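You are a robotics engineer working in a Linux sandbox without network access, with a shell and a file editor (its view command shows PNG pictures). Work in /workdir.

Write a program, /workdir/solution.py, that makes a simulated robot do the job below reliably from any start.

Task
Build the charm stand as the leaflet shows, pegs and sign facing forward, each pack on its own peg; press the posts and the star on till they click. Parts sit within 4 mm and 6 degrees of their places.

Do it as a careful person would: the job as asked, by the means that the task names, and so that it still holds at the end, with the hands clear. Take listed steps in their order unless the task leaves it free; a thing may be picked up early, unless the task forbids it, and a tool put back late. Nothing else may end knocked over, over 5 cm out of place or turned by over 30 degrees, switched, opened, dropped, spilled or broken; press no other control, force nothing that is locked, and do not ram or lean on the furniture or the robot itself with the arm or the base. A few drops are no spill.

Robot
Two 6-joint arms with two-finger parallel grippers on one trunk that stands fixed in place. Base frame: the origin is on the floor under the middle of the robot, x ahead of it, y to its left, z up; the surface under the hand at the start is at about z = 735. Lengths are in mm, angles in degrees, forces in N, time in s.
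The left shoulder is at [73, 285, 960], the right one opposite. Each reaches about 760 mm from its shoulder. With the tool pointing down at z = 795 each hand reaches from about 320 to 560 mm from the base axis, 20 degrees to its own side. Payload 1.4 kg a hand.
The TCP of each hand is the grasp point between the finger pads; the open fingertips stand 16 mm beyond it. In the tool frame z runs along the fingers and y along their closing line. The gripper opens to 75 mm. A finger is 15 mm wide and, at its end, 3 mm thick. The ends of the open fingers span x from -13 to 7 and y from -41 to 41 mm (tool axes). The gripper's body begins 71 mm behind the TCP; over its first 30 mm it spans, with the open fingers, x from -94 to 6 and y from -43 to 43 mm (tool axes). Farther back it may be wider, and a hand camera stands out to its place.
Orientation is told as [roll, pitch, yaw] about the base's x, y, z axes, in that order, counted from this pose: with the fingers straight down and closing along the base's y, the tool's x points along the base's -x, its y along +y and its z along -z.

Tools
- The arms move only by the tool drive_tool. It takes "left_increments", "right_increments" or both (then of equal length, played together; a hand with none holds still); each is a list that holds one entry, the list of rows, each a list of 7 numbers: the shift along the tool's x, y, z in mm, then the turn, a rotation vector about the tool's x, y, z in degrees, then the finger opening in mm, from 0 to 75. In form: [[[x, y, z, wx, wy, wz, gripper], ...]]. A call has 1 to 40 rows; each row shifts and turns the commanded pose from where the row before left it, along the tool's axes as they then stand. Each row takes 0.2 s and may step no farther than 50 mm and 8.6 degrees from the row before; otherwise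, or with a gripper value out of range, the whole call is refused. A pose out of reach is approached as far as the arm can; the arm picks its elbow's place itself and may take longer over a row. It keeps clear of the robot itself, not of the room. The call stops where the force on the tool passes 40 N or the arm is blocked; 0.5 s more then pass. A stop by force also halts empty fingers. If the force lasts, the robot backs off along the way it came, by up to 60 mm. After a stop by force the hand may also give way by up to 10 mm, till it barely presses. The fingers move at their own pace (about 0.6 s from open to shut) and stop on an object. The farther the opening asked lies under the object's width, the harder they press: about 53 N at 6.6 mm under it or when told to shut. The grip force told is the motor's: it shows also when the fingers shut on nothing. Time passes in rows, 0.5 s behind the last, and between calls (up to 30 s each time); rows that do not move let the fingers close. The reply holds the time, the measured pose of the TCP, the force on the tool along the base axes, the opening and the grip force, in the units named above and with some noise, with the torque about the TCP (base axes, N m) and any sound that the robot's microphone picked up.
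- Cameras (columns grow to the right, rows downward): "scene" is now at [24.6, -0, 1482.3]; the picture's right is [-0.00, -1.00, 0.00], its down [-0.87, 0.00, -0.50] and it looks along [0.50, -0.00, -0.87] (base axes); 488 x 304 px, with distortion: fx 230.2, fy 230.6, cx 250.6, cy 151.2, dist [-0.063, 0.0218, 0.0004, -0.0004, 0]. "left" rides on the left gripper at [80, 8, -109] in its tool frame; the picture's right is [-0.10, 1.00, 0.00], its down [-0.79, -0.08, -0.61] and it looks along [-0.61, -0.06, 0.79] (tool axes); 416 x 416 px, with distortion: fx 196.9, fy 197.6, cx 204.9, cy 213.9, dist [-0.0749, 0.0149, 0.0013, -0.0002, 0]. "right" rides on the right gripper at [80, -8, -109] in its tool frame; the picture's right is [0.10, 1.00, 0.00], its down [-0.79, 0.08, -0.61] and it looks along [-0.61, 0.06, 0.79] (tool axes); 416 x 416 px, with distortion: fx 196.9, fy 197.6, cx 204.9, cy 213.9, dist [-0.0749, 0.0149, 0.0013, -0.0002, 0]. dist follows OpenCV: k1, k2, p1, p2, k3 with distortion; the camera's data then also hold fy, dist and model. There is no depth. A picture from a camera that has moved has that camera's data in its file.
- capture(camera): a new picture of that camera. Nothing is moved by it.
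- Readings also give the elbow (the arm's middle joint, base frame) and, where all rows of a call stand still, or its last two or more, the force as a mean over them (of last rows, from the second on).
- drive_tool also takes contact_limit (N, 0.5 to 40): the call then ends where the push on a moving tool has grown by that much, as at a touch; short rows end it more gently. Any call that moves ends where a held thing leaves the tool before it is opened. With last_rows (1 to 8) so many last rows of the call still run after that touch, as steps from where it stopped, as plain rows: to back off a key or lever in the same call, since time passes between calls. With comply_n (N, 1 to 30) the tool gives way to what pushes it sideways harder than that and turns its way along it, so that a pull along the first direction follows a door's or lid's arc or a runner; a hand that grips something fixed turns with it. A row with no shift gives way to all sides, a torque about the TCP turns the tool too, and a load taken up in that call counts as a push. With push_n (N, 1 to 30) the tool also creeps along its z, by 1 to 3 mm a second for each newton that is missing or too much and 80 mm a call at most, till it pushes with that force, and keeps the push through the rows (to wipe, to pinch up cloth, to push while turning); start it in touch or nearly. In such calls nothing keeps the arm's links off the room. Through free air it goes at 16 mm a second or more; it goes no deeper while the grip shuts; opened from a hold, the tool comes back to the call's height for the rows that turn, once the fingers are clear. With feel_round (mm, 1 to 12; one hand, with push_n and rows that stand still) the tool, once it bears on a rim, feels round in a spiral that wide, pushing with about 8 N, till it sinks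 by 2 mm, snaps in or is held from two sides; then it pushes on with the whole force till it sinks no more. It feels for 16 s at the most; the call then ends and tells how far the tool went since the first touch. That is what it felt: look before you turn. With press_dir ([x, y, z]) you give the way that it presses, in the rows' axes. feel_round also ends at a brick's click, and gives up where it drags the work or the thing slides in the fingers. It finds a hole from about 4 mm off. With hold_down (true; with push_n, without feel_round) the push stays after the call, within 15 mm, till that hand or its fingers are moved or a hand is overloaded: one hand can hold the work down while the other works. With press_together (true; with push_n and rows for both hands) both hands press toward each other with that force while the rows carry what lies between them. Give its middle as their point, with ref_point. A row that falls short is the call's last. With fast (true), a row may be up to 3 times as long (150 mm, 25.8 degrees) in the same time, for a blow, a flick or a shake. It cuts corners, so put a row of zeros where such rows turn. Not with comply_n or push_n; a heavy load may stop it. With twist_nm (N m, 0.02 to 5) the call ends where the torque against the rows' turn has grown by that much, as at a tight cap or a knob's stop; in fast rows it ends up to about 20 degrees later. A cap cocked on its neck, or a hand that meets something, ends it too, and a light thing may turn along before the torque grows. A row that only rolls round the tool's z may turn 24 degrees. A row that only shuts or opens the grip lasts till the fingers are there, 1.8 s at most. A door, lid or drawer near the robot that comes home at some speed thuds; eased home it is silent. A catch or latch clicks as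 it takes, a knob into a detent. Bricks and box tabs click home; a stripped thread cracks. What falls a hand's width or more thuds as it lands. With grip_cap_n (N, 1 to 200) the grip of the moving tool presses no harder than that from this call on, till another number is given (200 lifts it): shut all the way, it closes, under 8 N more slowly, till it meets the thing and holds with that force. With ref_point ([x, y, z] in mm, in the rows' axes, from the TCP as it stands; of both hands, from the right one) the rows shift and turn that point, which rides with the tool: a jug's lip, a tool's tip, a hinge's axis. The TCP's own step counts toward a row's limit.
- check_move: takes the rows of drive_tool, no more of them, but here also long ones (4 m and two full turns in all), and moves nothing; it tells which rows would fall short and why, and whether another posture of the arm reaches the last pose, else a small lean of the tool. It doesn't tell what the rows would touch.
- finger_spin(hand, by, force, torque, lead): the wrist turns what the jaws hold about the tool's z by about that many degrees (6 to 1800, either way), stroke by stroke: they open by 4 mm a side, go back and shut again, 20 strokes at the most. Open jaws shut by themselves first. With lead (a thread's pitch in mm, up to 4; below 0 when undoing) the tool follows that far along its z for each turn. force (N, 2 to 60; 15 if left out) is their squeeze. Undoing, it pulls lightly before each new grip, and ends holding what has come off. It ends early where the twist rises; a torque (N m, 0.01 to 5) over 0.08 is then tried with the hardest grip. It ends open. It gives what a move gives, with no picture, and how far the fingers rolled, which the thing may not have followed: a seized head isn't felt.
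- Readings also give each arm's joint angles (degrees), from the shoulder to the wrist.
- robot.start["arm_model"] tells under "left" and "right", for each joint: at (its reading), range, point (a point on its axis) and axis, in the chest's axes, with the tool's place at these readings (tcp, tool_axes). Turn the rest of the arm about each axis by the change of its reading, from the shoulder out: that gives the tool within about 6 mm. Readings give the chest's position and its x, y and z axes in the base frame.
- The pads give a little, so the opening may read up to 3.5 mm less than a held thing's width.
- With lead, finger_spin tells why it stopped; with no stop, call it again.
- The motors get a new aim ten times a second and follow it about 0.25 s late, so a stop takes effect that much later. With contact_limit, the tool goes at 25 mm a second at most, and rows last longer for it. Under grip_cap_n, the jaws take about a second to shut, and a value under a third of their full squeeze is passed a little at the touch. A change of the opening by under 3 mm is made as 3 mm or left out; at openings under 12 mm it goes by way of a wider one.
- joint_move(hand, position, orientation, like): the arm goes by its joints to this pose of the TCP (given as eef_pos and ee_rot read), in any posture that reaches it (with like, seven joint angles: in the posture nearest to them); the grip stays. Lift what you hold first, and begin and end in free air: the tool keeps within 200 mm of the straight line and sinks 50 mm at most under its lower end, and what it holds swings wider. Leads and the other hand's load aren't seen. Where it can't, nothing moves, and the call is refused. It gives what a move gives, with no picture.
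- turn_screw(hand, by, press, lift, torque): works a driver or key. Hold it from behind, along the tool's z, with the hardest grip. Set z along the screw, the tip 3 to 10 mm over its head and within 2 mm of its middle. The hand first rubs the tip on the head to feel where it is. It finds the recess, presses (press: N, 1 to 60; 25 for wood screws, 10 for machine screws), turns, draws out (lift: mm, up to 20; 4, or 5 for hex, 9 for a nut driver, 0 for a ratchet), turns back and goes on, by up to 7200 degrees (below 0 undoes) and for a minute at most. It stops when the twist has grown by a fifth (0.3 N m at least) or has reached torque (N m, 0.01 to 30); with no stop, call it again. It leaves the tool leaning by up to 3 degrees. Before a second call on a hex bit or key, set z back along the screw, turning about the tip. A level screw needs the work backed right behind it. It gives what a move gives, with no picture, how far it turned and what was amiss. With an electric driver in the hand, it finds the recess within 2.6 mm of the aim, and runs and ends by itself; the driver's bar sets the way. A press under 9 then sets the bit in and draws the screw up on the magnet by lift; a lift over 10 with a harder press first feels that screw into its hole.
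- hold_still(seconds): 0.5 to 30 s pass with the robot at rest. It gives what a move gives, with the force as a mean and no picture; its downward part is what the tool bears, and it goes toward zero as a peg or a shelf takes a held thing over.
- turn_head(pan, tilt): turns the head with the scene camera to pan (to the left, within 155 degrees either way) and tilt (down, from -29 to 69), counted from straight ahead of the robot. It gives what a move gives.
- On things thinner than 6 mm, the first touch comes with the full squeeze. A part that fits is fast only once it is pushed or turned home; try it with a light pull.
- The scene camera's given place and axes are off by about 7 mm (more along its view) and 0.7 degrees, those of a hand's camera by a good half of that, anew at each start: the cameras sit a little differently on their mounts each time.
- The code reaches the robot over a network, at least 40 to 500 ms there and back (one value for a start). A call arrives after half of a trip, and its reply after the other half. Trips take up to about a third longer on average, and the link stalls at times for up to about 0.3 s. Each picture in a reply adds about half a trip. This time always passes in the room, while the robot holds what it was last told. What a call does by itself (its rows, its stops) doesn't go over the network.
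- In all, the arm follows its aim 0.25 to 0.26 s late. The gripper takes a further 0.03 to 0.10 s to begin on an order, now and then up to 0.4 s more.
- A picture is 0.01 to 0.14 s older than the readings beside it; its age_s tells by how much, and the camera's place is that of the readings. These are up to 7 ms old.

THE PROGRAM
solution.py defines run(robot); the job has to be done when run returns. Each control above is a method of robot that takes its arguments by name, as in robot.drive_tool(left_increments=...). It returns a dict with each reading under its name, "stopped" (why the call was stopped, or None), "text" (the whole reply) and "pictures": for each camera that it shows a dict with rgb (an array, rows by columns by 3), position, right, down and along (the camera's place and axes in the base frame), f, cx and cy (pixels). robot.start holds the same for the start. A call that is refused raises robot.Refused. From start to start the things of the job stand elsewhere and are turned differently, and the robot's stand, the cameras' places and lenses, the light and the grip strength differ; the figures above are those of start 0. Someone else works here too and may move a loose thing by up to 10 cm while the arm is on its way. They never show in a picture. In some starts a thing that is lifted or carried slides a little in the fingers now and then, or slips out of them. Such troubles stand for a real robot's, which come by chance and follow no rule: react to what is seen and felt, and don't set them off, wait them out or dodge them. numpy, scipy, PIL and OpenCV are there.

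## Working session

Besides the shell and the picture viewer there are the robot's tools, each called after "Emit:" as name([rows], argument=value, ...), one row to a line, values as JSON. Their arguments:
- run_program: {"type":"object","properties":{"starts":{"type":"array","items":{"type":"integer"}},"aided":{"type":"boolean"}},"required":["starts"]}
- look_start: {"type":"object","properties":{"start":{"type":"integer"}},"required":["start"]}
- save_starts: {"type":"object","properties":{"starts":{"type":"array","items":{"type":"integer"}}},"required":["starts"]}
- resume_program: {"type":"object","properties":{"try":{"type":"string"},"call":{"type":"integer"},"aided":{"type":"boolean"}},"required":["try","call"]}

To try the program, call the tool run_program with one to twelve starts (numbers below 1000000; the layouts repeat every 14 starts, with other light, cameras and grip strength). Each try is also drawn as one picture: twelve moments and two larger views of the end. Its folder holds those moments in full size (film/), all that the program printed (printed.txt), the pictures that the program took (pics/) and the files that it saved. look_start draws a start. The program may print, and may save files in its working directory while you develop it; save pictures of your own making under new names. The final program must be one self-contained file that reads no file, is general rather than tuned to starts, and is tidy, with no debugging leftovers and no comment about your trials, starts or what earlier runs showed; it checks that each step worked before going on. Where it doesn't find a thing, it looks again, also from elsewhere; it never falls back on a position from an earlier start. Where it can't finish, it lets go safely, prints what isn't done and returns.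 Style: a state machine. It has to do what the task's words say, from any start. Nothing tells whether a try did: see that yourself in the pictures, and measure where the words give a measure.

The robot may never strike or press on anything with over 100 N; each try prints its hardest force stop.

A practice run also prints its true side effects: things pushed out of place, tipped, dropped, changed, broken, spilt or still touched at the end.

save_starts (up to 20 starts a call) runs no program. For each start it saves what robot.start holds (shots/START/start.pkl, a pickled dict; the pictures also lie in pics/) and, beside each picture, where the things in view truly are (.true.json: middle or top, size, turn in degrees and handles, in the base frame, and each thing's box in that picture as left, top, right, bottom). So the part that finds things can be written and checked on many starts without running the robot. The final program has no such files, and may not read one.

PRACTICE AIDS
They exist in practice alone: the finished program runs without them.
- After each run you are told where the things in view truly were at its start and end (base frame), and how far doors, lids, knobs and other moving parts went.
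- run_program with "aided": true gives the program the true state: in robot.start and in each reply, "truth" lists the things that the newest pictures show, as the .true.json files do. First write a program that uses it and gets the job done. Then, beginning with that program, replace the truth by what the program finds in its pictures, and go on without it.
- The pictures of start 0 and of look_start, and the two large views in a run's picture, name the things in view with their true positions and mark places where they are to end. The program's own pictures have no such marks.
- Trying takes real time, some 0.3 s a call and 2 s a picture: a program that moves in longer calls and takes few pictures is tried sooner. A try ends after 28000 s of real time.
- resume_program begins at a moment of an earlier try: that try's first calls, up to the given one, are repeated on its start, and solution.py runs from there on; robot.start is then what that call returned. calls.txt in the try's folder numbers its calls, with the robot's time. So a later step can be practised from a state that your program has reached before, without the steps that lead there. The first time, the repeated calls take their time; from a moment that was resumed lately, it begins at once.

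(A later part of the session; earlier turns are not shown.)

```bash
cd /workdir && sed -n 1,400p src/f_job.py
```

```text
from e_plan import *  # dev


# ---------------------------------------------------------------- the stand

Seat = namedtuple('Seat', 'kind colour tier y')
PACK_ROWS = ('red', 'yellow', 'blue'), ('pink', 'purple', 'green')
STEPS = [step for tier, row in enumerate(PACK_ROWS) for step in (
    [Seat('post', 'wood', tier, y) for y in (STUD_APART, -STUD_APART)],
    [Seat('rail', 'white', tier, 0)],
    [Seat('pack', colour, tier, y) for colour, y in zip(row, (PEG_APART, 0, -PEG_APART))])]
STEPS += [[Seat('sign', 'teal', 1, 0)], [Seat('star', 'gold', 1, 0)]]
SEATS = [seat for step in STEPS for seat in step]

PACK_FORWARD, PACK_DROP = 30.5, HOLE_TOP - PEG_RADIUS * 2 ** 0.5 - PEG_HEIGHT
PACK_LIFT = 4.5  # this high over its hanging place, a pack has the peg in the middle of its hole

# How a part goes on: how far it slides, the points that have to meet and how closely, and how well it then sits.
Joint = namedtuple('Joint', 'depth points within play')
HOLES = np.array([(0, STUD_APART, 0), (0, -STUD_APART, 0)])
JOINTS = {'post': Joint(14, np.zeros((1, 3)), 0.8, spread(0.15, 0.1)),
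          'rail': Joint(28, HOLES, 0.8, spread(0.4, (0.1, 2, 0.15))),
          'pack': Joint(-PEG_TIP - PACK_FORWARD, np.array([(PACK_DROP + PEG_HEIGHT - PACK_LIFT) * Z]), 1.5, spread(1.5, 1.5)),
          'sign': Joint(14, HOLES, 0.8, spread(0.4, (0.1, 1, 0.15))),
          'star': Joint(8, np.zeros((1, 3)), 0.5, spread(0.3, (0.3, 0.3, 2)))}
SNAP_FITS = 'post', 'star'
TOPS = {'post': POST_TOP, 'sign': SIGN_TOP, 'star': 38.5}

FACING_YAWS = {'foot': range(-40, 41, 8), 'leaflet': range(-30, 31, 6), 'sign': range(-88, 89, 8),
               'rail': range(-88, 89, 8), 'pack': range(-90, 90, 15), 'post': range(-45, 45, 15),
               'star': range(-90, 90, 30)}
SWEEP = [np.array((x, y, TABLE)) for x in (380, 580) for y in (0, -200, 200, -420, 420)]


def seat_on_foot(seat):
    """A part's place on the finished stand, in the foot's frame."""
    rail = FOOT_TOP + seat.tier * (POST_SHOULDER + RAIL_TOP) + POST_SHOULDER
    z = {'post': rail - POST_SHOULDER, 'rail': rail, 'pack': rail - PACK_DROP, 'sign': rail + RAIL_TOP,
         'star': rail + RAIL_TOP + SIGN_TOP}[seat.kind]
    return pose((STUD_BACK - PACK_FORWARD * (seat.kind == 'pack'), seat.y, z))


def takes(seat, part):
    return (seat.kind, seat.colour) == (part.kind, part.colour)


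def last_step(part):
    return max(index for index, step in enumerate(STEPS) if any(takes(seat, part) for seat in step))


def describe(seat):
    side = {1: 'left ', 0: '', -1: 'right '}[int(np.sign(seat.y))]
    name = {'pack': f'{seat.colour} pack', 'sign': 'sign', 'star': 'star'}
    return name.get(seat.kind, f'{("lower", "upper")[seat.tier]} {side}{seat.kind}')


# ---------------------------------------------------------------- the job

Move = namedtuple('Move', 'part seat take leave')
MOST_SETBACKS, MOST_MOVES, MOST_PECKS = 16, 70, 14
KEEP_OUT = 130  # other parts this near may hinder a hand


class Job:
    """The state machine: each state is a method that returns the next one."""

    def __init__(self, robot):
        self.robot = robot
        self.foot = Part('foot', 'wood')
        order = ['sign', 'rail', 'pack', 'post', 'star']
        self.parts = [self.foot, Part('leaflet', 'white')] + sorted(
            (Part(seat.kind, seat.colour) for seat in SEATS), key=lambda part: order.index(part.kind))
        self.belief = Belief(self.parts)
        self.planner = Planner(self.belief)
        self.sounds = Sounds()
        self.arms = {hand: Arm(robot, self.belief, hand, self.sounds) for hand in SIDES}
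        self.move = self.escape = self.helper = None
        self.hints, self.within_reach = {}, set()
        self.setbacks = self.moves = self.tries = 0
        self.mends = Counter()
        self.free = 0.0  # what the working arm seems to bear when it touches nothing

    @property
    def built(self):
        return {part.seat: part for part in self.parts if part.seat}

    @property
    def arm(self):
        return self.arms[self.move.take.hand]

    def missing(self):
        return [part for part in self.parts if part.local is None and part.kind != 'leaflet']

    def unclicked(self):
        """Whether a post or the star on the stand has not clicked, or has popped out since."""
        return self.sounds.snaps - self.sounds.pops < sum(seat.kind in SNAP_FITS for seat in self.built)

    # -- looking

    def slid(self, part, shift, turn):
        return {part: level_doubt(part, self.belief.where(part), shift, turn)} if part.local is not None else {}

    def look(self, camera, jumps=None, fingers=False):
        """Takes a picture and follows the parts in it; one that has left its place is sought near by, or lost."""
        belief, jumps = self.belief, jumps or {}
        reply = self.robot.capture(camera=camera)
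        self.sounds.hear(reply)
        picture = belief.prepare(reply['pictures'][camera], camera)
        note_before(self, picture, jumps)  # dev
        if fingers:
            belief.fit_fingers(picture)
        belief.track_all(picture, jumps)
        note_picture(self, picture)  # dev
        for part in belief.known():
            unseen = part.fit is not None and part.misses > 0 and not convincing(part.fit)
            gone = unseen and part.fit.share > 0.6 and (part.fit.colour < 0.12 or part.misses > 2 or part in jumps)
            if gone and (part.carrier is None or part.seat and part.kind == 'pack'):
                if not self.seek(picture, part, belief.middle(part)) and part is not self.foot:
                    self.lose(part)
        return picture

    def lose(self, part):
        note('LOST', part)  # dev
        self.hints[part] = self.belief.middle(part)
        self.belief.forget(part)

    def seek(self, picture, part, near=None, toppled=False):
        """Seeks a part in a picture and takes it into the belief if it is there."""
        def inside(points):
            on_table = (points[:, 0] > 150) & (points[:, 0] < 900) & (abs(points[:, 1]) < 660)
            return on_table if near is None else on_table & (np.linalg.norm((points - near)[:, :2], axis=1) < 170)

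        rests = [(np.eye(4), FACING_YAWS[part.kind])]
        if toppled:
            yaws = FACING_YAWS[part.kind] if part.kind == 'sign' else range(0, 360, FACING_YAWS[part.kind].step)
            rests += [(part.body.resting(turn), yaws) for turn in TOPPLES.get(part.kind, [])]
        fit, at = self.belief.find(picture, part, rests, inside)
        note('seek', part, fit and (fit.edges, fit.colour, fit.share), at)  # dev
        if not convincing(fit) or fit.edges < 0.55:
            return False
        self.belief.put(part, None, at, level_doubt(part, at, 30, 5))
        if part.kind != 'leaflet':
            self.belief.absorb_found(picture, part, fit)
        part.seat, part.fit, part.fallen = None, fit, part.fallen or at[2, 2] < 0.9
        self.within_reach = set() if part is self.foot else self.within_reach - {part}
        return True

    def look_at_work(self):
        """Finds the held part in the fingers, where it may have slid, and the stand, which may have been pushed."""
        part, _, take, _ = self.move
        for shift, turn in ((4, 6), (12, 25)):
            in_grip = doubt_along(inv(part.local), (shift, 0.5, shift), (turn / 5, turn, turn / 5))
            self.look(take.hand, {part: in_grip, **self.slid(self.foot, 10, 4)})
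            if convincing(part.fit):
                break
        else:
            raise Setback(f'the {part} does not show in the hand')
        if self.helper:
            self.look(self.helper)

    def call_helper(self):
        """Brings the other hand's camera to see the work from the side: one camera judges distance poorly."""
        hand = other_hand(self.move.take.hand)
        yaws = [yaw_of(self.arm.tool @ inv(FINGERS_DOWN)) + turn for turn in (-90, 90)]
        target = place(self.target(), JOINTS[self.move.part.kind].points[-(hand == 'right')] + 10 * Z)
        if not self.helper and self.view(hand, target, 40, min(yaws, key=lambda yaw: abs(yaw + 45 * SIDES[hand])), 240):
            self.helper = hand

    # -- going places

    def go(self, hand, tool, short=0):
        """Takes a hand to a pose, or till it is `short` of it, with the other hand out of the way if it is empty."""
        arm = self.arms[hand]
        if not any(part.carrier == other_hand(hand) for part in self.parts):
            self.park(other_hand(hand))
        path = self.planner.route(hand, tool, max(arm.asked, arm.opening))
        if short:
            path = refined(np.vstack([arm.joints, path]))
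            far = np.linalg.norm(self.belief.posture(hand, path).tool[:, :3, 3] - tool[:3, 3], axis=1) > short
            path = path[1:np.flatnonzero(np.r_[True, far])[-1]]
        if len(path):
            arm.follow(path)

    def park(self, hand):
        arm, self.helper = self.arms[hand], None
        if abs(arm.joints - inverse(hand, PARKED[hand])[0]).max() > 12:
            arm.follow(self.planner.route(hand, PARKED[hand], arm.opening))

    def view(self, hand, target, pitch, yaw, distance=320):
        """Takes a hand to where its camera sees a point past the fingers; tells whether there was such a place."""
        options = sorted(itertools.product((0, 12, -12, 25, 38), (0, 20, -20, 40, -40), (0, 70)),
                         key=lambda option: abs(option[0]) + abs(option[1]) / 2 + option[2] / 5)
        obstacles = self.planner.obstacles()
        if any(part.carrier == other_hand(hand) for part in self.parts):
            obstacles += self.planner.arm_obstacles(other_hand(hand))
        for more_pitch, more_yaw, farther in options:
            turn = pose(target, (yaw + more_yaw) * Z) @ pose(turn=-(pitch + more_pitch) * Y) @ FINGERS_DOWN
            tool = turn @ pose(-CAMERA_MOUNTS[hand][:3, 3] - unit(np.array([-0.3, 0, 0.95])) * (distance + farther))
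            if (self.planner.room(hand, tool)[0] > 6 and self.planner.headroom(hand, tool) > OVER_ALL - 20
                    and self.planner.clearance(hand, tool[None], 75, obstacles, 45) >= 45):
                self.arms[hand].asked = 75
                self.go(hand, tool)
                return True
        return False

    # -- places

    def goal(self, seat):
        """Where a part is to go: by the part that it hangs or sits on, or else by the foot."""
        mate = {'pack': Seat('rail', 'white', seat.tier, 0), 'star': Seat('sign', 'teal', 1, 0)}.get(seat.kind)
        if mate not in self.built:
            return self.belief.where(self.foot) @ seat_on_foot(seat)
        at = self.belief.where(self.built[mate]) @ inv(seat_on_foot(mate)) @ seat_on_foot(seat)
        if seat.kind == 'pack':
            peg = (PACK_DROP + PEG_HEIGHT) * Z
            return pose(place(at, peg) - peg, yaw_of(at) * Z)
        return at

    def way(self, kind):
        """The straight way by which a part leaves its seat."""
        if kind == 'pack':
            return PACK_LIFT * Z - (JOINTS[kind].depth + 20) * self.belief.where(self.foot)[:3, 0]
        return (JOINTS[kind].depth + 18) * Z

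    def spot_of(self, part):
        at = self.belief.where(part)
        on_seat = any(takes(seat, part) and apart(seat_on_foot(seat), part.local)[0] < 30 for seat in SEATS)
        return Spot(at, self.way(part.kind) if part.carrier and on_seat else LIFT, self.planner.obstacles(part))

    def spot_for(self, seat, part):
        return Spot(self.goal(seat), self.way(seat.kind), self.planner.obstacles(part), seat.kind != 'pack')

    def obstacles_at(self, index, part):
        """What will stand round a part when the step of that number comes."""
        foot = self.belief.where(self.foot)
        used = [other for other in self.belief.known() if other.loose and last_step(other) < index]
        return self.planner.obstacles(part, *used) + [(BODIES[seat.kind], foot @ seat_on_foot(seat))
                                                      for step in STEPS[:index] for seat in step if seat not in self.built]

    def target(self):
        """The held part's goal as it is now believed, turned as the move has it."""
        part, seat, _, leave = self.move
        return min(alike(part, self.goal(seat)), key=lambda at: apart(at, leave.at)[1]) if seat else leave.at

    def tool_for(self, offset):
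        return pose(offset) @ self.target() @ inv(self.move.part.local)

    def misfit(self):
        """From the held part's goal to the part, at each point where they have to meet."""
        part = self.move.part
        points = JOINTS[part.kind].points
        return place(self.belief.where(part), points) - place(self.target(), points)

    # -- choosing a move

    def shut_in(self, part):
        """Whether the growing stand will keep the hands from a part."""
        if part not in self.within_reach:
            near = gap(part.body, self.belief.where(part), self.foot.body, self.belief.where(self.foot), 150) < 150
            spot = self.spot_of(part)._replace(obstacles=self.obstacles_at(last_step(part), part))
            if near and not any(take.cost < 5 for take in self.planner.accesses(part, [spot], 3)):
                return True
            self.within_reach.add(part)
        return False

    def relay(self, part, index, held=None, avoiding=()):
        """A move that sets a part down where it can be taken on to its seat in the step of that number."""
        seat = next(seat for seat in STEPS[index] if takes(seat, part) and seat not in self.built)
        start, later = self.spot_of(part), self.obstacles_at(index, part)
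        for goal in [self.spot_for(seat, part)._replace(obstacles=later)] + [None] * bool(held or avoiding):
            plan = self.planner.relay(part, start, goal, [*later, *avoiding], held)
            if plan:
                return Move(part, None, *plan[:2]), plan[2]
        return None

    def rescues(self, pairs, index):
        """Moves that bring out parts of later steps while the stand is still low."""
        for part in self.belief.known():
            if part.loose and last_step(part) > index and all(part is not wanted for _, wanted in pairs) and self.shut_in(part):
                yield self.relay(part, last_step(part))

    def seatings(self, pairs, index):
        """Moves that take a part to its seat; if all of those are awkward, also moves that set one down first."""
        costs = []
        for seat, part in pairs:
            plan = self.planner.direct(part, self.spot_of(part), self.spot_for(seat, part))
            if plan:
                urgent = part.carrier or last_step(part) > index and self.shut_in(part)
                costs.append(plan[0].cost + plan[1].cost - 10 * bool(urgent))
                yield Move(part, seat, *plan), costs[-1]
        if min(costs, default=np.inf) > MOVE_COST + 3:
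            yield from (self.relay(part, index) for _, part in pairs)

    def clearings(self, pairs, index):
        """Moves that take away the nearest of the loose parts round a part or its seat, if those are what hinders it."""
        belief = self.belief
        for seat, part in pairs:
            for spot in (self.spot_of(part), self.spot_for(seat, part)):
                middle = place(spot.at, part.body.centre)
                ranges = {other: other.body.distance(place(inv(belief.where(other)), middle))
                          for other in belief.known() if other.loose and other is not part}
                near = sorted((other for other in ranges if ranges[other] < KEEP_OUT), key=ranges.get)
                if near and self.planner.accesses(part, [spot._replace(obstacles=self.planner.obstacles(part, *near))], 1):
                    zone = Body().block(circle(KEEP_OUT), -250, 100).done(), pose(middle)
                    yield next(filter(None, (self.relay(other, last_step(other), avoiding=[zone]) for other in near)), None)

    # -- states: finding things

    def begin(self):
        self.robot.turn_head(pan=0, tilt=55)
        for hand, arm in self.arms.items():
            arm.follow(inverse(hand, line(arm.told, PARKED[hand], 40)))
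            arm.jump(arm.command)
        picture = self.look('scene')
        for part in self.parts:
            self.seek(picture, part)
        note_picture(self, picture)  # dev
        return self.calibrate

    def calibrate(self):
        """Looks at the parts with each hand from several sides, which shows how the arms and cameras truly sit."""
        foot = self.belief.where(self.foot)[:3, 3] if self.foot.local is not None else SWEEP[0]
        for hand, side in SIDES.items():
            places = [self.belief.where(part)[:3, 3] for part in self.belief.known() if part.loose]
            middle = np.mean([at for at in places if side * (at[1] - foot[1]) > 0] or [foot], 0)
            for target, pitch, yaw in ((foot + 40 * side * Y, 20, -20 * side), ((foot + middle) / 2, 35, -40 * side),
                                       (middle, 15, -75 * side), (middle, 35, 10 * side)):
                if self.view(hand, target, pitch, yaw):
                    picture = self.look(hand, fingers=True)
                    for part in self.missing():
                        self.seek(picture, part)
        return self.choose

    def survey(self):
        """Looks over the table from the head, for whatever has moved or is missing."""
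        for hand in SIDES:
            self.park(hand)
        picture = self.look('scene', self.slid(self.foot, 10, 4))
        for part in self.missing():
            if self.seek(picture, part, toppled=True):
                self.hints[part] = self.belief.middle(part)
        return self.search

    def search(self):
        """Looks closely at where missing parts seem to be, and then all over the table."""
        for target in [*self.hints.values(), *SWEEP]:
            wanted = [part for part in self.parts if part in self.hints or part in self.missing()]
            hand = 'left' if target[1] > 0 else 'right'
            if wanted and (self.view(hand, target, 20, -20 * SIDES[hand], 280) or self.view(hand := other_hand(hand), target, 20, 0)):
                picture = self.look(hand)
                for part in wanted:
                    if self.seek(picture, part, target, toppled=True):
                        self.hints.pop(part, None)
        self.hints = {}
        if self.missing():
            self.setbacks += 4
        return self.plan

    def choose(self):
        self.move, self.escape, self.tries = None, None, 0
        if self.unclicked() and self.mends[self.sounds.pops, len(self.built)] < 2:
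            return self.mend
        return self.survey if self.hints or self.missing() and self.setbacks < MOST_SETBACKS else self.plan

    def plan(self):
        """Picks the next move: a part to its seat if that can be done, else one that makes it possible."""
        index = next((index for index, step in enumerate(STEPS) if not set(step) <= set(self.built)), None)
        if index is None:
            return self.review
        for part in self.belief.known():
            if part.kind in ('pack', 'star') and part.loose and not part.fallen and self.belief.where(part)[0, 0] < 0:
                self.belief.turn_round(part)
        self.moves += 1
        if self.foot.local is None or self.moves > MOST_MOVES or self.setbacks >= MOST_SETBACKS:
            return self.finish
        seats = [seat for seat in STEPS[index] if seat not in self.built]
        pairs = [(seat, part) for seat in (seats[:1] if seats[0].kind == 'post' else seats)
                 for part in self.belief.known() if part.loose and takes(seat, part)]
        for moves in (self.rescues, self.seatings, self.clearings):
            options = list(filter(None, moves(pairs, index)))
            if options:
                self.move = min(options, key=lambda option: option[1])[0]
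                note('move', self.move.part, self.move.seat, self.move.take, self.move.leave)  # dev
                return self.reach
        return self.finish

    # -- states: one move

    def reach(self):
        """Brings the hand before the part, and looks twice on the way whether it still stands as planned."""
        part, _, take, _ = self.move
        self.arm.asked = take.opening
        for short in (90, 0):
            self.go(take.hand, pose(take.back) @ self.belief.where(part) @ take.grip.tool, short)
            self.look(take.hand, self.slid(part, 4, 8))
            if self.hints:
                return self.choose
            distance, angle = apart(self.belief.where(part), take.at)
            if distance > 5 or angle > 6:
                return self.choose
```

```bash
cd /workdir && sed -n 400,700p src/f_job.py; cat dev/notes_hook.py dev/x_drop.py dev/build.py dev/replay.py dev/show.sh dev/truth.py
```

```text
                return self.choose
        if not convincing(part.fit):
            self.hints[part] = self.belief.middle(part)
            raise Setback(f'the {part} does not show where it was')
        return self.grasp

    def grasp(self):
        part, _, take, _ = self.move
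        belief, arm = self.belief, self.arm
        way, self.escape = self.spot_of(part).way, arm.tool
        arm.approach(belief.where(part) @ take.grip.tool, np.zeros(3), -unit(take.back), 1.2, 1.5)
        arm.set_fingers(0, 20 if part.kind == 'pack' else 200)
        note('closed', arm.opening)  # dev
        if not take.grip.width - 4 < arm.opening < take.grip.width + 3:
            self.hints[part] = belief.middle(part)
            raise Setback(f'the fingers missed the {part}')
        belief.hand_over(part, take.hand)
        belief.loosen(part, doubt_along(take.grip.tool, (0.7, 2, 0.7), (2, 1, 2)))
        belief.tie(part, take.hand, inv(take.grip.tool), (50, 0.7, 50), (1.5, 50, 1.5), take.grip.tool)
        self.escape = pose(way) @ arm.tool
        arm.shift(way[2] * Z)
        if way[:2].any():
            arm.slide(self.escape)
        return self.carry

    def carry(self):
        """Takes the part to where its last straight way begins, and checks that the grip still suits the goal."""
        part, seat, take, leave = self.move
        self.escape = None
        self.go(take.hand, self.tool_for(self.way(part.kind) if seat else LIFT))
        self.escape = self.arm.tool
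        self.belief.loosen(part, doubt_along(inv(part.local), (0.4, 0.2, 0.4), (0.3, 0.6, 0.3)))
        self.look_at_work()
        for planned, true in ((leave.grip.tool, inv(part.local)), (leave.at, self.target())):
            distance, angle = apart(planned, true)
            if distance > 6 or angle > 4:
                return self.rethink
        return self.set_down if seat is None else self.hang if part.kind == 'pack' else self.fit_on

    def rethink(self):
        """Plans anew for the held part, with the grip as it truly is."""
        part, seat, take, _ = self.move
        take = take._replace(grip=take.grip._replace(tool=inv(part.local)))
        self.moves += 1
        leave = None
        if seat and self.moves < MOST_MOVES:
            spot = self.spot_for(seat, part)
            options = (self.planner.access(take.hand, part, take.grip, spot._replace(at=at)) for at in alike(part, spot.at))
            leave = min(filter(None, options), key=lambda access: access.cost, default=None)
        if leave is None:
            option = self.moves < MOST_MOVES + 3 and self.relay(part, last_step(part), take)
            if not option:
                return self.abandon
            seat, leave = None, option[0].leave
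        self.move = Move(part, seat, take, leave)
        note('rethink', part, seat, leave)  # dev
        return self.carry

    def line_up(self, offset, way):
        """Brings the held part along `way` to its goal, shifted by `offset`, till a picture agrees."""
        part = self.move.part
        _, points, within, _ = JOINTS[part.kind]
        for attempt in range(5):
            self.arm.approach(self.tool_for(offset), place(part.local, points), way, 0.6 * within, 1.0 + within / 3)
            self.look_at_work()
            miss = self.misfit() - offset
            aside = np.linalg.norm(miss - np.outer(miss @ way, way), axis=1).max()
            note('line_up', miss.ravel(), twist_between(self.target(), self.belief.where(part))[3:] / DEG)  # dev
            if aside < within * (1 + attempt / 4) and apart(self.target(), self.belief.where(part))[1] < 3:
                return
        raise Setback(f'the {part} does not line up')

    def lower(self, height, load, stride):
        """Lowers the held part till it is that high over its goal or the arm bears that load; returns its height."""
        part = self.move.part
        middle = JOINTS[part.kind].points.mean(0)
        floor = place(self.target(), middle)[2]
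        return self.arm.sink(place(part.local, middle), floor + height, load, stride) - floor

    def fit_on(self):
        """Starts a post, a rail, the sign or the star on what it fits; from a rim it lifts and tries a little aside."""
        part, arm = self.move.part, self.arm
        depth = JOINTS[part.kind].depth
        for peck in range(MOST_PECKS):
            if peck == (part.kind != 'star'):
                self.call_helper()
            self.line_up(turns_about(Z, [137.5 * peck])[0] @ X * 0.45 * max(peck - 1, 0) ** 0.5 + (depth + 3) * Z, -Z)
            self.free = arm.bearing
            over = self.lower(depth - 4, self.free + 3 + peck / 5, 5)
            self.belief.loosen(self.foot, self.slid(self.foot, 0.7, 0.2)[self.foot])
            self.belief.loosen(part, doubt_along(inv(part.local), (0.3, 0.1, 0.3), (0.2, 0.6, 0.2)))
            note('peck', peck, over - depth, arm.bearing - self.free, self.misfit().ravel())  # dev
            if over + GIVE * max(arm.bearing - self.free, 0) < depth - 3:
                return self.press_on if part.kind in SNAP_FITS else self.slide_on
            arm.step((depth + 8 - over) * Z)
        raise Setback(f'the {part} does not go on')

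    def slide_on(self):
        """Lowers a rail or the sign along the tenons, once a picture shows that both its ends are on them."""
        part = self.move.part
        self.look_at_work()
        note('started', self.misfit().ravel())  # dev
        if self.misfit()[:, 2].max() > JOINTS[part.kind].depth - 2:
            raise Setback(f'one end of the {part} does not go on')
        self.lower(1, self.free + 4.5, 5)
        note('slid', self.misfit().ravel(), self.arm.bearing - self.free)  # dev
        return self.let_go

    def press_on(self):
        """Lowers a post or the star till it meets its catch, and presses till it clicks, unless the grip is too flat."""
        part, snaps = self.move.part, self.sounds.snaps
        self.lower(2, self.free + 5, 4)
        self.lower(-3, self.free + 4, 1.5)
        if self.sounds.snaps == snaps and self.arm.tool[2, 2] < -0.55:
            self.arm.press(part.local[:3, 3], self.free)
        return self.let_go

    def hang(self):
        """Threads a pack onto its peg and lowers it."""
        part, seat, _, _ = self.move
        arm, depth = self.arm, JOINTS['pack'].depth
        peg = self.belief.where(self.built[Seat('rail', 'white', seat.tier, 0)])[:3, 0]
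        self.line_up(PACK_LIFT * Z - (depth + 5) * peg, peg)
        arm.shift((depth - 7) * peg, 2)
        self.belief.loosen(self.foot, self.slid(self.foot, 1.5, 0.5)[self.foot])
        self.look_at_work()
        note('threaded', self.misfit().ravel())  # dev
        if self.misfit()[0] @ peg < -depth + 5:
            raise Setback(f'the {part} is not on its peg')
        arm.approach(self.tool_for(2 * Z), place(part.local, JOINTS['pack'].points), peg, 1.3, 2.5, 1.0, 6)
        note('hung', self.misfit().ravel())  # dev
        return self.let_go

    def set_down(self):
        part, arm = self.move.part, self.arm
        arm.approach(self.tool_for(4 * Z), place(part.local, JOINTS[part.kind].points), -Z, 2.0, 1.2)
        self.lower(-0.5, arm.bearing + 4, 2)
        return self.let_go

    def let_go(self):
        part, seat, take, leave = self.move
        belief, arm = self.belief, self.arm
        at, goal = belief.where(part), seat and self.goal(seat)
        arm.set_fingers(leave.opening)
        belief.let_wander(take.hand, 0.7)
        if seat:
            belief.put(part, self.foot, inv(belief.where(self.foot)) @ goal, JOINTS[part.kind].play + spread(0.5, 0.3))
            belief.loosen(self.foot, self.slid(self.foot, 2, 0.7)[self.foot])
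            for other in self.built.values():
                if other.kind in ('rail', 'pack') and other.seat.tier == seat.tier - (part.kind == 'post'):
                    belief.loosen(other, JOINTS[other.kind].play / 2)
        else:
            at = level(part.body, at, leave.at)
            belief.put(part, None, at, level_doubt(part, at, 2, 3))
            self.within_reach.add(part)
        self.escape = pose(leave.back) @ arm.tool
        arm.slide(self.escape, 2)
        return self.check

    def check(self):
        """Looks whether the part sits where it was let go."""
        part, seat, take, _ = self.move
        self.escape = None
        self.look(take.hand, {part: spread(4, 5), **self.slid(self.foot, 10, 4)} if seat else self.slid(part, 5, 8))
        if seat and not convincing(part.fit):
            if self.view(take.hand, self.belief.middle(part), 35, -20 * SIDES[take.hand], 260):
                self.look(take.hand, {part: spread(8, 10), **self.slid(self.foot, 10, 4)})
            if not convincing(part.fit):
                self.lose(part)
        if seat and part.carrier is self.foot and self.sits(part, seat):
            part.seat = seat
            if part.kind == 'post':
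                self.belief.tie(part, self.foot, seat_on_foot(seat), 0.15, 0.1)
        return self.choose

    def sits(self, part, seat):
        points = np.r_[JOINTS[part.kind].points, [part.body.centre]]
        miss = np.linalg.norm(place(part.local, points) - place(seat_on_foot(seat), points), axis=1).max()
        note('sits', part, miss, part.local[:3, 3] - seat_on_foot(seat)[:3, 3], twist_between(seat_on_foot(seat), part.local)[3:] / DEG)  # dev
        return miss < 3.7 and apart(part.local, seat_on_foot(seat))[1] < 5.5

    # -- states: troubles and the end

    def recover(self):
        """Backs out after a setback, and goes on with what is in the hand or looks over the table."""
        self.setbacks += 1
        if self.move is None:
            return self.survey if self.setbacks < MOST_SETBACKS else self.finish
        (part, seat, take, leave), arm = self.move, self.arm
        escape, self.escape = self.escape, None
        self.tries += 1
        if part.carrier == take.hand and arm.opening < max(take.grip.width - 4.5, 1):
            part.fallen = True
            self.lose(part)
        holding = part.carrier == take.hand
        self.planner.failures.append((take.hand, (leave if holding else take).at @ take.grip.tool))
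        if not holding:
            arm.set_fingers(take.opening)
        if escape is not None:
            arm.slide(escape)
        if not holding:
            self.move, self.tries = None, 0
            return self.survey if self.setbacks < MOST_SETBACKS else self.finish
        if self.tries > 4:
            return self.abandon
        if self.tries > 2 or self.setbacks >= MOST_SETBACKS:
            self.move = Move(part, None, take, leave)
        self.look_at_work()
        return self.rethink

    def mend(self):
        """Presses with the shut fingers on the star and on top of each column of posts, till all have clicked."""
        self.mends[self.sounds.pops, len(self.built)] += 1
        tops = {}
        for seat in sorted(self.built, key=SEATS.index):
            for y in {'post': [seat.y], 'sign': [STUD_APART, -STUD_APART], 'star': [0]}.get(seat.kind, []):
                tops[y] = place(seat_on_foot(seat), (0, y - seat.y, TOPS[seat.kind]))
        for top in reversed(tops.values()):
            if self.unclicked():
                self.press_at(top)
        return self.choose

    def press_at(self, top):
        found = self.planner.poke(place(self.belief.where(self.foot), top))
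        if found is None:
            return
        hand, turn = found
        arm, tips = self.arms[hand], FINGERTIPS

        def tool(over):
            return pose(place(self.belief.where(self.foot), top) + over * Z) @ turn @ pose(-tips)

        self.go(hand, tool(30))
        arm.set_fingers(0)
        self.look(hand, self.slid(self.foot, 10, 4))
        arm.approach(tool(7), tips, -Z, 1.0, 2.0)
        free = arm.bearing
        if arm.sink(tips, place(tool(-4), tips)[2], free + 4, 1.5) > place(tool(-3), tips)[2]:
            arm.press(tips, free)
        arm.shift(30 * Z)
        for part in self.built.values():
            self.belief.loosen(part, JOINTS[part.kind].play + spread((0.3, 0.3, 1.5), 0.4))
        self.look(hand, self.slid(self.foot, 10, 4))

    def abandon(self):
        """Lowers what the hand holds, where it is, till it touches, and lets go."""
        part, arm = self.move.part, self.arm
        start, free = arm.tool, arm.bearing
        for _ in range(50):
            lowest = place(self.belief.where(part), part.body.rims)[:, 2].min() - TABLE
            if arm.bearing > free + 7 or min(lowest, self.planner.headroom(arm.hand, arm.tool) - 3) < 1:
                break
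            arm.shift(-np.clip(lowest / 3, 2, 6) * Z)
        self.lose(part)
        arm.set_fingers(arm.opening + 16)
        arm.slide(start)
        return self.choose if self.setbacks < MOST_SETBACKS else self.finish

    def review(self):
        """Looks at the finished stand from the front; a part that is off its seat is put on again."""
        middle = place(self.belief.where(self.foot), (0, 0, 110))
        for hand, side in SIDES.items():
            if self.view(hand, middle, 35, -25 * side, 300):
                self.look(hand, {**{part: spread(3, 4) for part in self.built.values()}, **self.slid(self.foot, 10, 4)})
                break
        for seat, part in self.built.items():
            if not self.sits(part, seat) and part.kind == 'pack':
                part.seat = None
        return self.finish if len(self.built) == len(SEATS) else self.choose

    def finish(self):
        self.move = None
        for hand in SIDES:
            self.park(hand)

    def run(self):
        state = self.begin
        while state and self.setbacks < MOST_SETBACKS + 5:
            try:
                note('STATE', state.__name__)  # dev
                state = state()
            except (Setback, self.robot.Refused) as setback:
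                print(f'Setback: {setback}.')
                note('SETBACK', setback)  # dev
                state = self.recover
        left = [describe(seat) for seat in SEATS if seat not in self.built or not self.sits(self.built[seat], seat)]
        print('Not done: ' + ', '.join(left) + '.' if left else 'The stand is built.')


def run(robot):
    robot = start_notes(robot)  # dev
    try:  # dev
        Job(robot).run()
    finally:  # dev
        end_notes()  # dev


# ---- dev hooks
import sys as _sys, time as _time, pickle as _pickle, traceback as _tb
_N = {'calls': 0, 'log': [], 'out': None, 't0': 0, 'time': 0, 'truth': None}
np.set_printoptions(precision=1, suppress=True, linewidth=200)


class _Robot:
    def __init__(s, r):
        s._r = r; s.start = r.start; s.Refused = r.Refused

    def __getattr__(s, k):
        f = getattr(s._r, k)
        def g(**kw):
            t = _N['time']; o = f(**kw); _N['calls'] += 1; _N['asked'] = (k, kw)
            if k == 'joint_move' and o['time'] - t > 2.5 + _time.process_time() - _N.get('cpu', 0): note('SLOWJUMP', o['time'] - t, o['text'][:200])
            _N['cpu'] = _time.process_time(); _N['time'] = o.get('time', _N['time']); _N['truth'] = o.get('truth'); _N['last'] = o
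            return o
        return g


def _fmt(a):
    if type(a).__name__ == 'Access':
        t = a.at @ a.grip.tool
        r = Rotation.from_matrix(t[:3, :3] @ FINGERS_DOWN[:3, :3].T).as_euler('xyz', degrees=True)
        return '<%s w%g at%s pitch%d yaw%d open%d back%s c%.1f>' % (a.hand, a.grip.width, t[:3, 3].round(), -r[1], r[2], a.opening, a.back.round(), a.cost)
    if isinstance(a, np.ndarray) and a.shape == (4, 4):
        return '%s/%.0f' % (a[:3, 3], yaw_of(a))
    if isinstance(a, (float, np.floating)):
        return '%.2f' % a
    if type(a) is tuple:
        return '(' + ' '.join(map(_fmt, a)) + ')'
    if type(a).__name__ == 'Seat':
        return '%s%d@%d' % (a.kind, a.tier, a.y)
    return str(a)


def note(*a):
    if _N['out']:
        print('%d %.0f' % (_N['calls'], _N['time']), *map(_fmt, a), file=_N['out'], flush=True)


def start_notes(robot):
    _N.update(calls=0, log=[], out=open('out.txt', 'w'), t0=_time.time(), c0=_time.process_time())
    return _Robot(robot)


def end_notes():
    note('real', _time.time() - _N['t0'], 'cpu', _time.process_time() - _N['c0'])
    if _sys.exc_info()[0]: note(_tb.format_exc())
    _pickle.dump(_N['log'], open('log.pkl', 'wb'))


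def note_drive(arm, reply):
    if not _N['out']: return
    extra = {k: v for k, v in reply.items() if not k.startswith(('left', 'right', 'chest', 'head')) and k not in ('text', 'time', 'truth', 'pictures', 'arm_model') and not k.startswith(('stopped ', 'stops so')) and v}
    if extra: note('   reply', extra)
    _N['log'].append(dict(kind='drive', call=_N['calls'], hand=arm.hand, command=getattr(arm, 'command', None), joints=arm.joints, asked=_N.get('asked'), reply={k: v for k, v in reply.items() if k not in ('truth', 'pictures')}))


def _snap(job):
    b = job.belief
    return dict(state=b.state.copy(), cov=b.covariance.copy(), joints=dict(b.joints), opening=dict(b.opening), mats=dict(b.mats),
                parts=[(p.kind, p.colour, b.parts.index(p.carrier) if isinstance(p.carrier, Part) else p.carrier, p.local, p.misses, p.seat and tuple(p.seat)) for p in b.parts])


def note_before(job, picture, jumps):
    _N['before'] = _snap(job); _N['jumps'] = {job.parts.index(p): j for p, j in jumps.items()}


def note_picture(job, picture):
    b = job.belief; after = _snap(job); after['cov'] = None
    data = dict(_N['last']['pictures'][picture.camera]); data['rgb'] = cv2.imencode('.png', data['rgb'])[1]
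    _N['log'].append(dict(kind='pic', call=_N['calls'], camera=picture.camera, data=data, before=_N['before'], jumps=_N['jumps'], after=after, truth=_N['truth'],
                          fits=[p.fit and (p.fit.edges, p.fit.colour, p.fit.share) for p in b.parts]))
    note('  pic', picture.camera, ' '.join('%s%s:%d/%d/%d' % ('*' * (job.parts.index(p) in _N['jumps']), str(p)[:4].strip(), p.fit.edges * 100, p.fit.colour * 100, p.fit.share * 100) + '!' * (not convincing(p.fit))
                                          for p in b.known() if p.fit and (job.parts.index(p) in _N['jumps'] or p.kind == 'foot' or not convincing(p.fit) and p.fit.share > .3)))
# dev: lets parts fall in mid-carry, to practise the recovery
DROP = {'post': .25, 'rail': .3, 'pack': .45, 'sign': .6, 'star': .6}
_carry, _drive = Job.carry, Arm.drive
MOST_SETBACKS = 40
def carry(self):
    if not hasattr(self, 'dice'): self.dice = np.random.default_rng(int(self.robot.start['pictures']['scene']['f'] * 1000)); self.dropped = set()
    p = self.move.part
    if p not in self.dropped and self.dice.random() < DROP[p.kind]:
        self.dropped.add(p); self.arm.drop = self.dice.uniform(.1, .8)
    return _carry(self)
def drive(self, commands, still, **o):
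    t = getattr(self, 'drop', None)
    if t is None or len(commands) < 4: return _drive(self, commands, still, **o)
    self.drop = None; k = max(int(t * len(commands)), 1); rows = []; last = self.command
    for i, c in enumerate(commands[:k + 3]):
        w = twist_between(last, c); last = c; rows.append([*w[:3].tolist(), *(w[3:] / DEG).tolist(), 0 if i < k else min(self.opening + 8, 75)])
    r = self.robot.drive_tool(**{self.hand + '_increments': [rows[:40]]}); self.command = last; self.read(r)
    note('FORCED DROP', self.tool[:3, 3]); self.set_fingers(0); self.set_fingers(0)
    raise Setback('forced drop')
Job.carry, Arm.drive = carry, drive
"""python3 dev/build.py [final] [extra.py]"""
import sys,glob,re
final='final' in sys.argv
out=[]
for f in sorted(glob.glob('/workdir/src/[a-z]_*.py')):
    dedent=None
    for l in open(f).read().split('\n'):
        if re.match(r'from [a-z]_\w+ import \*',l): continue
        if final and l.rstrip().endswith('# dev'):
            if l.strip().startswith('try:'): dedent=True
            if l.strip().startswith('finally:'): dedent=None
            continue
        out.append(l[4:] if final and dedent else l)
s=re.sub(r'\n{4,}','\n\n\n','\n'.join(out)).rstrip()+'\n'
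if not final:
    s+=open('/workdir/dev/notes_hook.py').read()
    for a in sys.argv[1:]: s+='\n'+open(a).read()
open('/workdir/solution.py','w').write(s);compile(s,'solution.py','exec');print(len(s.split('\n')),'lines')
"""python3 dev/replay.py run "[calls]" scale ncols [crop] [raw] -> tmp/a.png"""
import sys,glob,pickle,importlib;sys.path[:0]=['/workdir/src','/workdir/dev']
import hooks_off
from f_job import *
np.set_printoptions(precision=2,suppress=True,linewidth=200)
def rundir(n): return sorted(glob.glob('/workdir/runs/%03d_start%s'%(int(str(n).split(':')[0]),(str(n)+':*').split(':')[1])))[0]
def load(n): return pickle.load(open(rundir(n)+'/log.pkl','rb'))
def restore(s):
    parts=[Part(k,c) for k,c,*_ in s['parts']];B=Belief(parts);B.state=s['state'].copy()
    if s['cov'] is not None: B.covariance=s['cov'].copy()
    B.joints=dict(s['joints']);B.opening=dict(s['opening']);B.mats=dict(s['mats'])
    for p,(k,c,car,loc,m,*se) in zip(parts,s['parts']): p.seat=se and se[0] and Seat(*se[0]) or None;p.carrier=parts[car] if isinstance(car,int) else car;p.local=loc;p.misses=m
    return B
def data(e):
    d=dict(e['data']);d['rgb']=cv2.imdecode(d['rgb'],1);return d
def draw(B,pic,rgb,k=3,raw=False):
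    im=cv2.resize(np.ascontiguousarray(rgb[:,:,::-1]),None,fx=k,fy=k,interpolation=cv2.INTER_CUBIC);cam=B.camera_slope(pic)[0]
    for p in [] if raw else B.known():
        seen=inv(cam)@B.where(p);m=visible_marks(pic,p.body,seen,B.others(pic,[p],p.body,seen),6/k)
        for u in pic.project(place(seen,m.points)):
            x,y=np.round((u+.5)*k-.5).astype(int);d=1+(k>1.6);im[y:y+d,x:x+d]=(0,0,255) if p.kind!='pack' else (0,255,0)
    return im
def sheet(ims,nc):
    h=max(i.shape[0] for i in ims);w=max(i.shape[1] for i in ims)
    ims=[cv2.copyMakeBorder(i,0,h-i.shape[0],0,w-i.shape[1],0) for i in ims]
    while len(ims)%nc: ims.append(ims[0]*0)
    cv2.imwrite('/workdir/tmp/a.png',np.vstack([np.hstack(ims[i:i+nc]) for i in range(0,len(ims),nc)]))
if __name__=='__main__':
    L={e['call']:e for e in load(sys.argv[1]) if e['kind']=='pic'};k=float(sys.argv[3]);ims=[]
    crop=eval(sys.argv[5]) if len(sys.argv)>5 else (0,130,416,416)
    for c in eval(sys.argv[2]):
        if c not in L: continue
        e=L[c];B=restore(e['after']);d=data(e);im=draw(B,B.prepare(d,e['camera']),d['rgb'],k,'raw' in sys.argv)
        if e['camera']!='scene': im=im[::-1,::-1]
        l,t,r,b=(np.array(crop if e['camera']!='scene' or len(sys.argv)>5 else (36,0,452,286))*k).astype(int);im=np.ascontiguousarray(im[t:b,l:r])
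        cv2.putText(im,str(c),(4,18),0,.7,(0,255,255),2);ims.append(im)
    sheet(ims,int(sys.argv[4]))
#!/bin/bash
# dev/show.sh RUN START from to [pattern]
awk -v a=${3:-0} -v b=${4:-99999} '$1>=a && $1<=b' runs/$(printf %03d $1)_start$2/out.txt | grep -E "${5:-move|SETBACK|LOST|rethink|reply|REFUSED|FORCED|seek|peck|real|Error}" | grep -v -E "'snap'}|reply ..stops so|STATE rethink" | sed -E 's/ open[0-9]* back\[[^]]*\]//g; s/\[ +/[/g; s/  +/ /g; s/\. / /g; s/\.\]/]/g; s/^([0-9]+) [0-9]+ /\1 /; s/the commanded pose is now the measured one//; s/pitch/p/g; s/yaw/y/g; s/right/R/g; s/left/L/g' | cut -c1-${W:-150}
"""python3 dev/truth.py run name -> changes of the true pose of things with that name"""
import sys;sys.path.insert(0,'/workdir/dev')
from replay import *
L=load(sys.argv[1]);last=None
for e in L:
    if e['kind']=='pic' and e['truth']:
        t=[(x['centre'],x['yaw'],x['tilt']) for x in e['truth'] if sys.argv[2] in x['name']]
        if t and t!=last: print(e['call'],t);last=t
```

```bash
cd /workdir && ls runs | tail -12; W=170 dev/show.sh 20 6 0 99999 | head -80
```

```text
016_start3
017_start0
017_start3
018_start0
018_start3
019_start1
019_start2
019_start5
020_start3
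020_start4
020_start6
020_start8
6 seek foot (0.92 1.00 1.00) [437.5 9 735 ]/1
6 seek leaflet (0.89 0.91 1.00) [719.5 97.2 735 ]/-1
6 seek sign (0.88 0.85 1.00) [595.4 225.6 735 ]/6
6 seek rail (0.83 1.00 1.00) [309.9 199.2 735 ]/11
6 seek rail (0.79 1.00 1.00) [420.8 326.2 735 ]/0
6 seek red pack (0.82 0.80 1.00) [560 -204.6 735 ]/22
6 seek yellow pack (0.84 0.90 1.00) [525.2 -126.6 735 ]/-10
6 seek blue pack (0.67 0.92 1.00) [480.1 -388.5 735 ]/46
6 seek pink pack (0.76 1.00 1.00) [420.9 -231.8 735 ]/-5
6 seek purple pack (0.70 1.00 1.00) [359 -202.2 735 ]/1
6 seek green pack (0.77 0.98 1.00) [541.5 -302.9 735 ]/-41
6 seek post (0.74 0.98 1.00) [656.8 -291.6 735 ]/15
6 seek post (0.73 0.97 1.00) [688.9 -214.9 735 ]/-12
6 seek post (0.69 0.98 1.00) [674.1 -44.2 735 ]/-18
6 seek post (0.68 0.98 0.97) [622.7 -223.4 735 ]/1
6 seek star (0.78 0.88 1.00) [608.1 -50.2 735 ]/-61
23 move star None <L w32.4 at[604 -52 761] p44 y-32 c1.0> <L w32.4 at[549 45 761] p45 y0 c1.0>
26 move post post0@112 <R w22 at[653 -298 779] p37 y19 c0.4> <R w22 at[457 114 797] p37 y90 c1.5>
73 peck 0 -3.53 0.40 [-0.7 0.1 10.5]
86 move post post0@-112 <R w22 at[620 -231 780] p29 y31 c0.2> <R w22 at[459 -110 798] p29 y90 c0.4>
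107 peck 0 -4.27 1.20 [-0.4 0.7 9.7]
120 move rail rail0@0 <L w22 at[301 234 755] p29 y-79 c0.0> <L w22 at[459 46 839] p29 y-89 c0.3>
125 seek blue pack (0.62 0.18 1.00) [460.7 -293.1 735 ]/16
125 LOST blue pack
127 seek blue pack (0.75 0.76 1.00) [470.9 -383.5 755 ]/46
129 seek blue pack (0.91 0.92 1.00) [484.9 -400.4 735 ]/39
129 move rail rail0@0 <R w22 at[316 160 755] p30 y100 c0.0> <R w22 at[459 -30 839] p29 y90 c0.3>
160 peck 0 -4.58 0.50 [0.5 0.6 24.4 1.1 0.6 22.5]
169 move blue pack pack0@-66 <R w40 at[481 -404 759] p37 y39 c0.1> <R w40 at[424 -59 794] p37 y0 c0.9>
180 FORCED DROP [389.5 -150.1 890.6]
182 SETBACK forced drop
182 LOST blue pack
185 seek blue pack (0.70 0.89 1.00) [425.3 -185.1 735 ]/-78
187 seek blue pack (0.92 0.87 1.00) [407.1 -190.3 755 ]/103
187 move red pack pack0@66 <R w40 at[554 -211 759] p37 y13 c0.1> <R w40 at[422 73 794] p37 y0 c0.9>
200 FORCED DROP [375.3 70.5 867.1]
202 SETBACK forced drop
202 LOST red pack
205 seek red pack (0.60 0.93 1.00) [372.9 45.5 735 ]/14
207 seek red pack (0.40 0.84 1.00) [361 55.3 735 ]/-13
210 seek red pack None None
212 seek red pack None None
215 seek red pack (0.50 0.77 0.85) [394.7 92.2 755 ]/-20
218 seek red pack None None
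221 seek red pack (0.30 0.68 1.00) [357.9 98.2 735 ]/-5
221 LOST red pack
221 seek red pack None None
224 seek red pack None None
226 seek red pack None None
229 seek red pack None None
232 seek red pack None None
235 seek red pack None None
235 move yellow pack pack0@0 <R w40 at[517 -130 780] p22 y-3 c1.3> <R w40 at[421 7 815] p22 y0 c3.1>
270 seek red pack (0.54 0.94 1.00) [369.4 45.2 735 ]/13
272 seek red pack (0.42 0.91 1.00) [359.3 34.5 735 ]/12
274 seek red pack None None
277 seek red pack (0.45 0.80 0.84) [395.3 88.1 755 ]/-16
280 seek red pack None None
283 seek red pack None None
286 seek red pack None None
288 seek red pack None None
291 seek red pack None None
294 seek red pack None None
297 seek red pack None None
297 move blue pack None <R w18 at[435 -184 761] p-15 y13 c3.6> <R w18 at[450 -295 761] p-14 y-120 c2.8>
321 seek red pack (0.57 0.94 1.00) [369.2 45.7 735 ]/15
323 seek red pack (0.40 0.77 1.00) [360.1 56.9 735 ]/-14
326 seek red pack (0.42 0.87 1.00) [360.4 34.9 735 ]/4
328 seek red pack None None
331 seek red pack (0.43 0.71 1.00) [368.4 87.2 755 ]/10
334 seek red pack None None
337 seek red pack None None
340 seek red pack None None
342 seek red pack None None
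345 seek red pack None None
348 seek red pack None None
351 seek red pack None None
351 move red pack pack0@66 <L w40 at[372 33 775] p59 y37 c3.0> <L w40 at[415 73 811] p59 y0 c2.6>
353 move red pack pack0@66 <R w40 at[368 38 775] p59 y45 c3.8> <R w40 at[415 73 811] p59 y0 c2.6>
358 seek red pack (0.34 0.54 1.00) [318.6 -19.3 735 ]/-48
```

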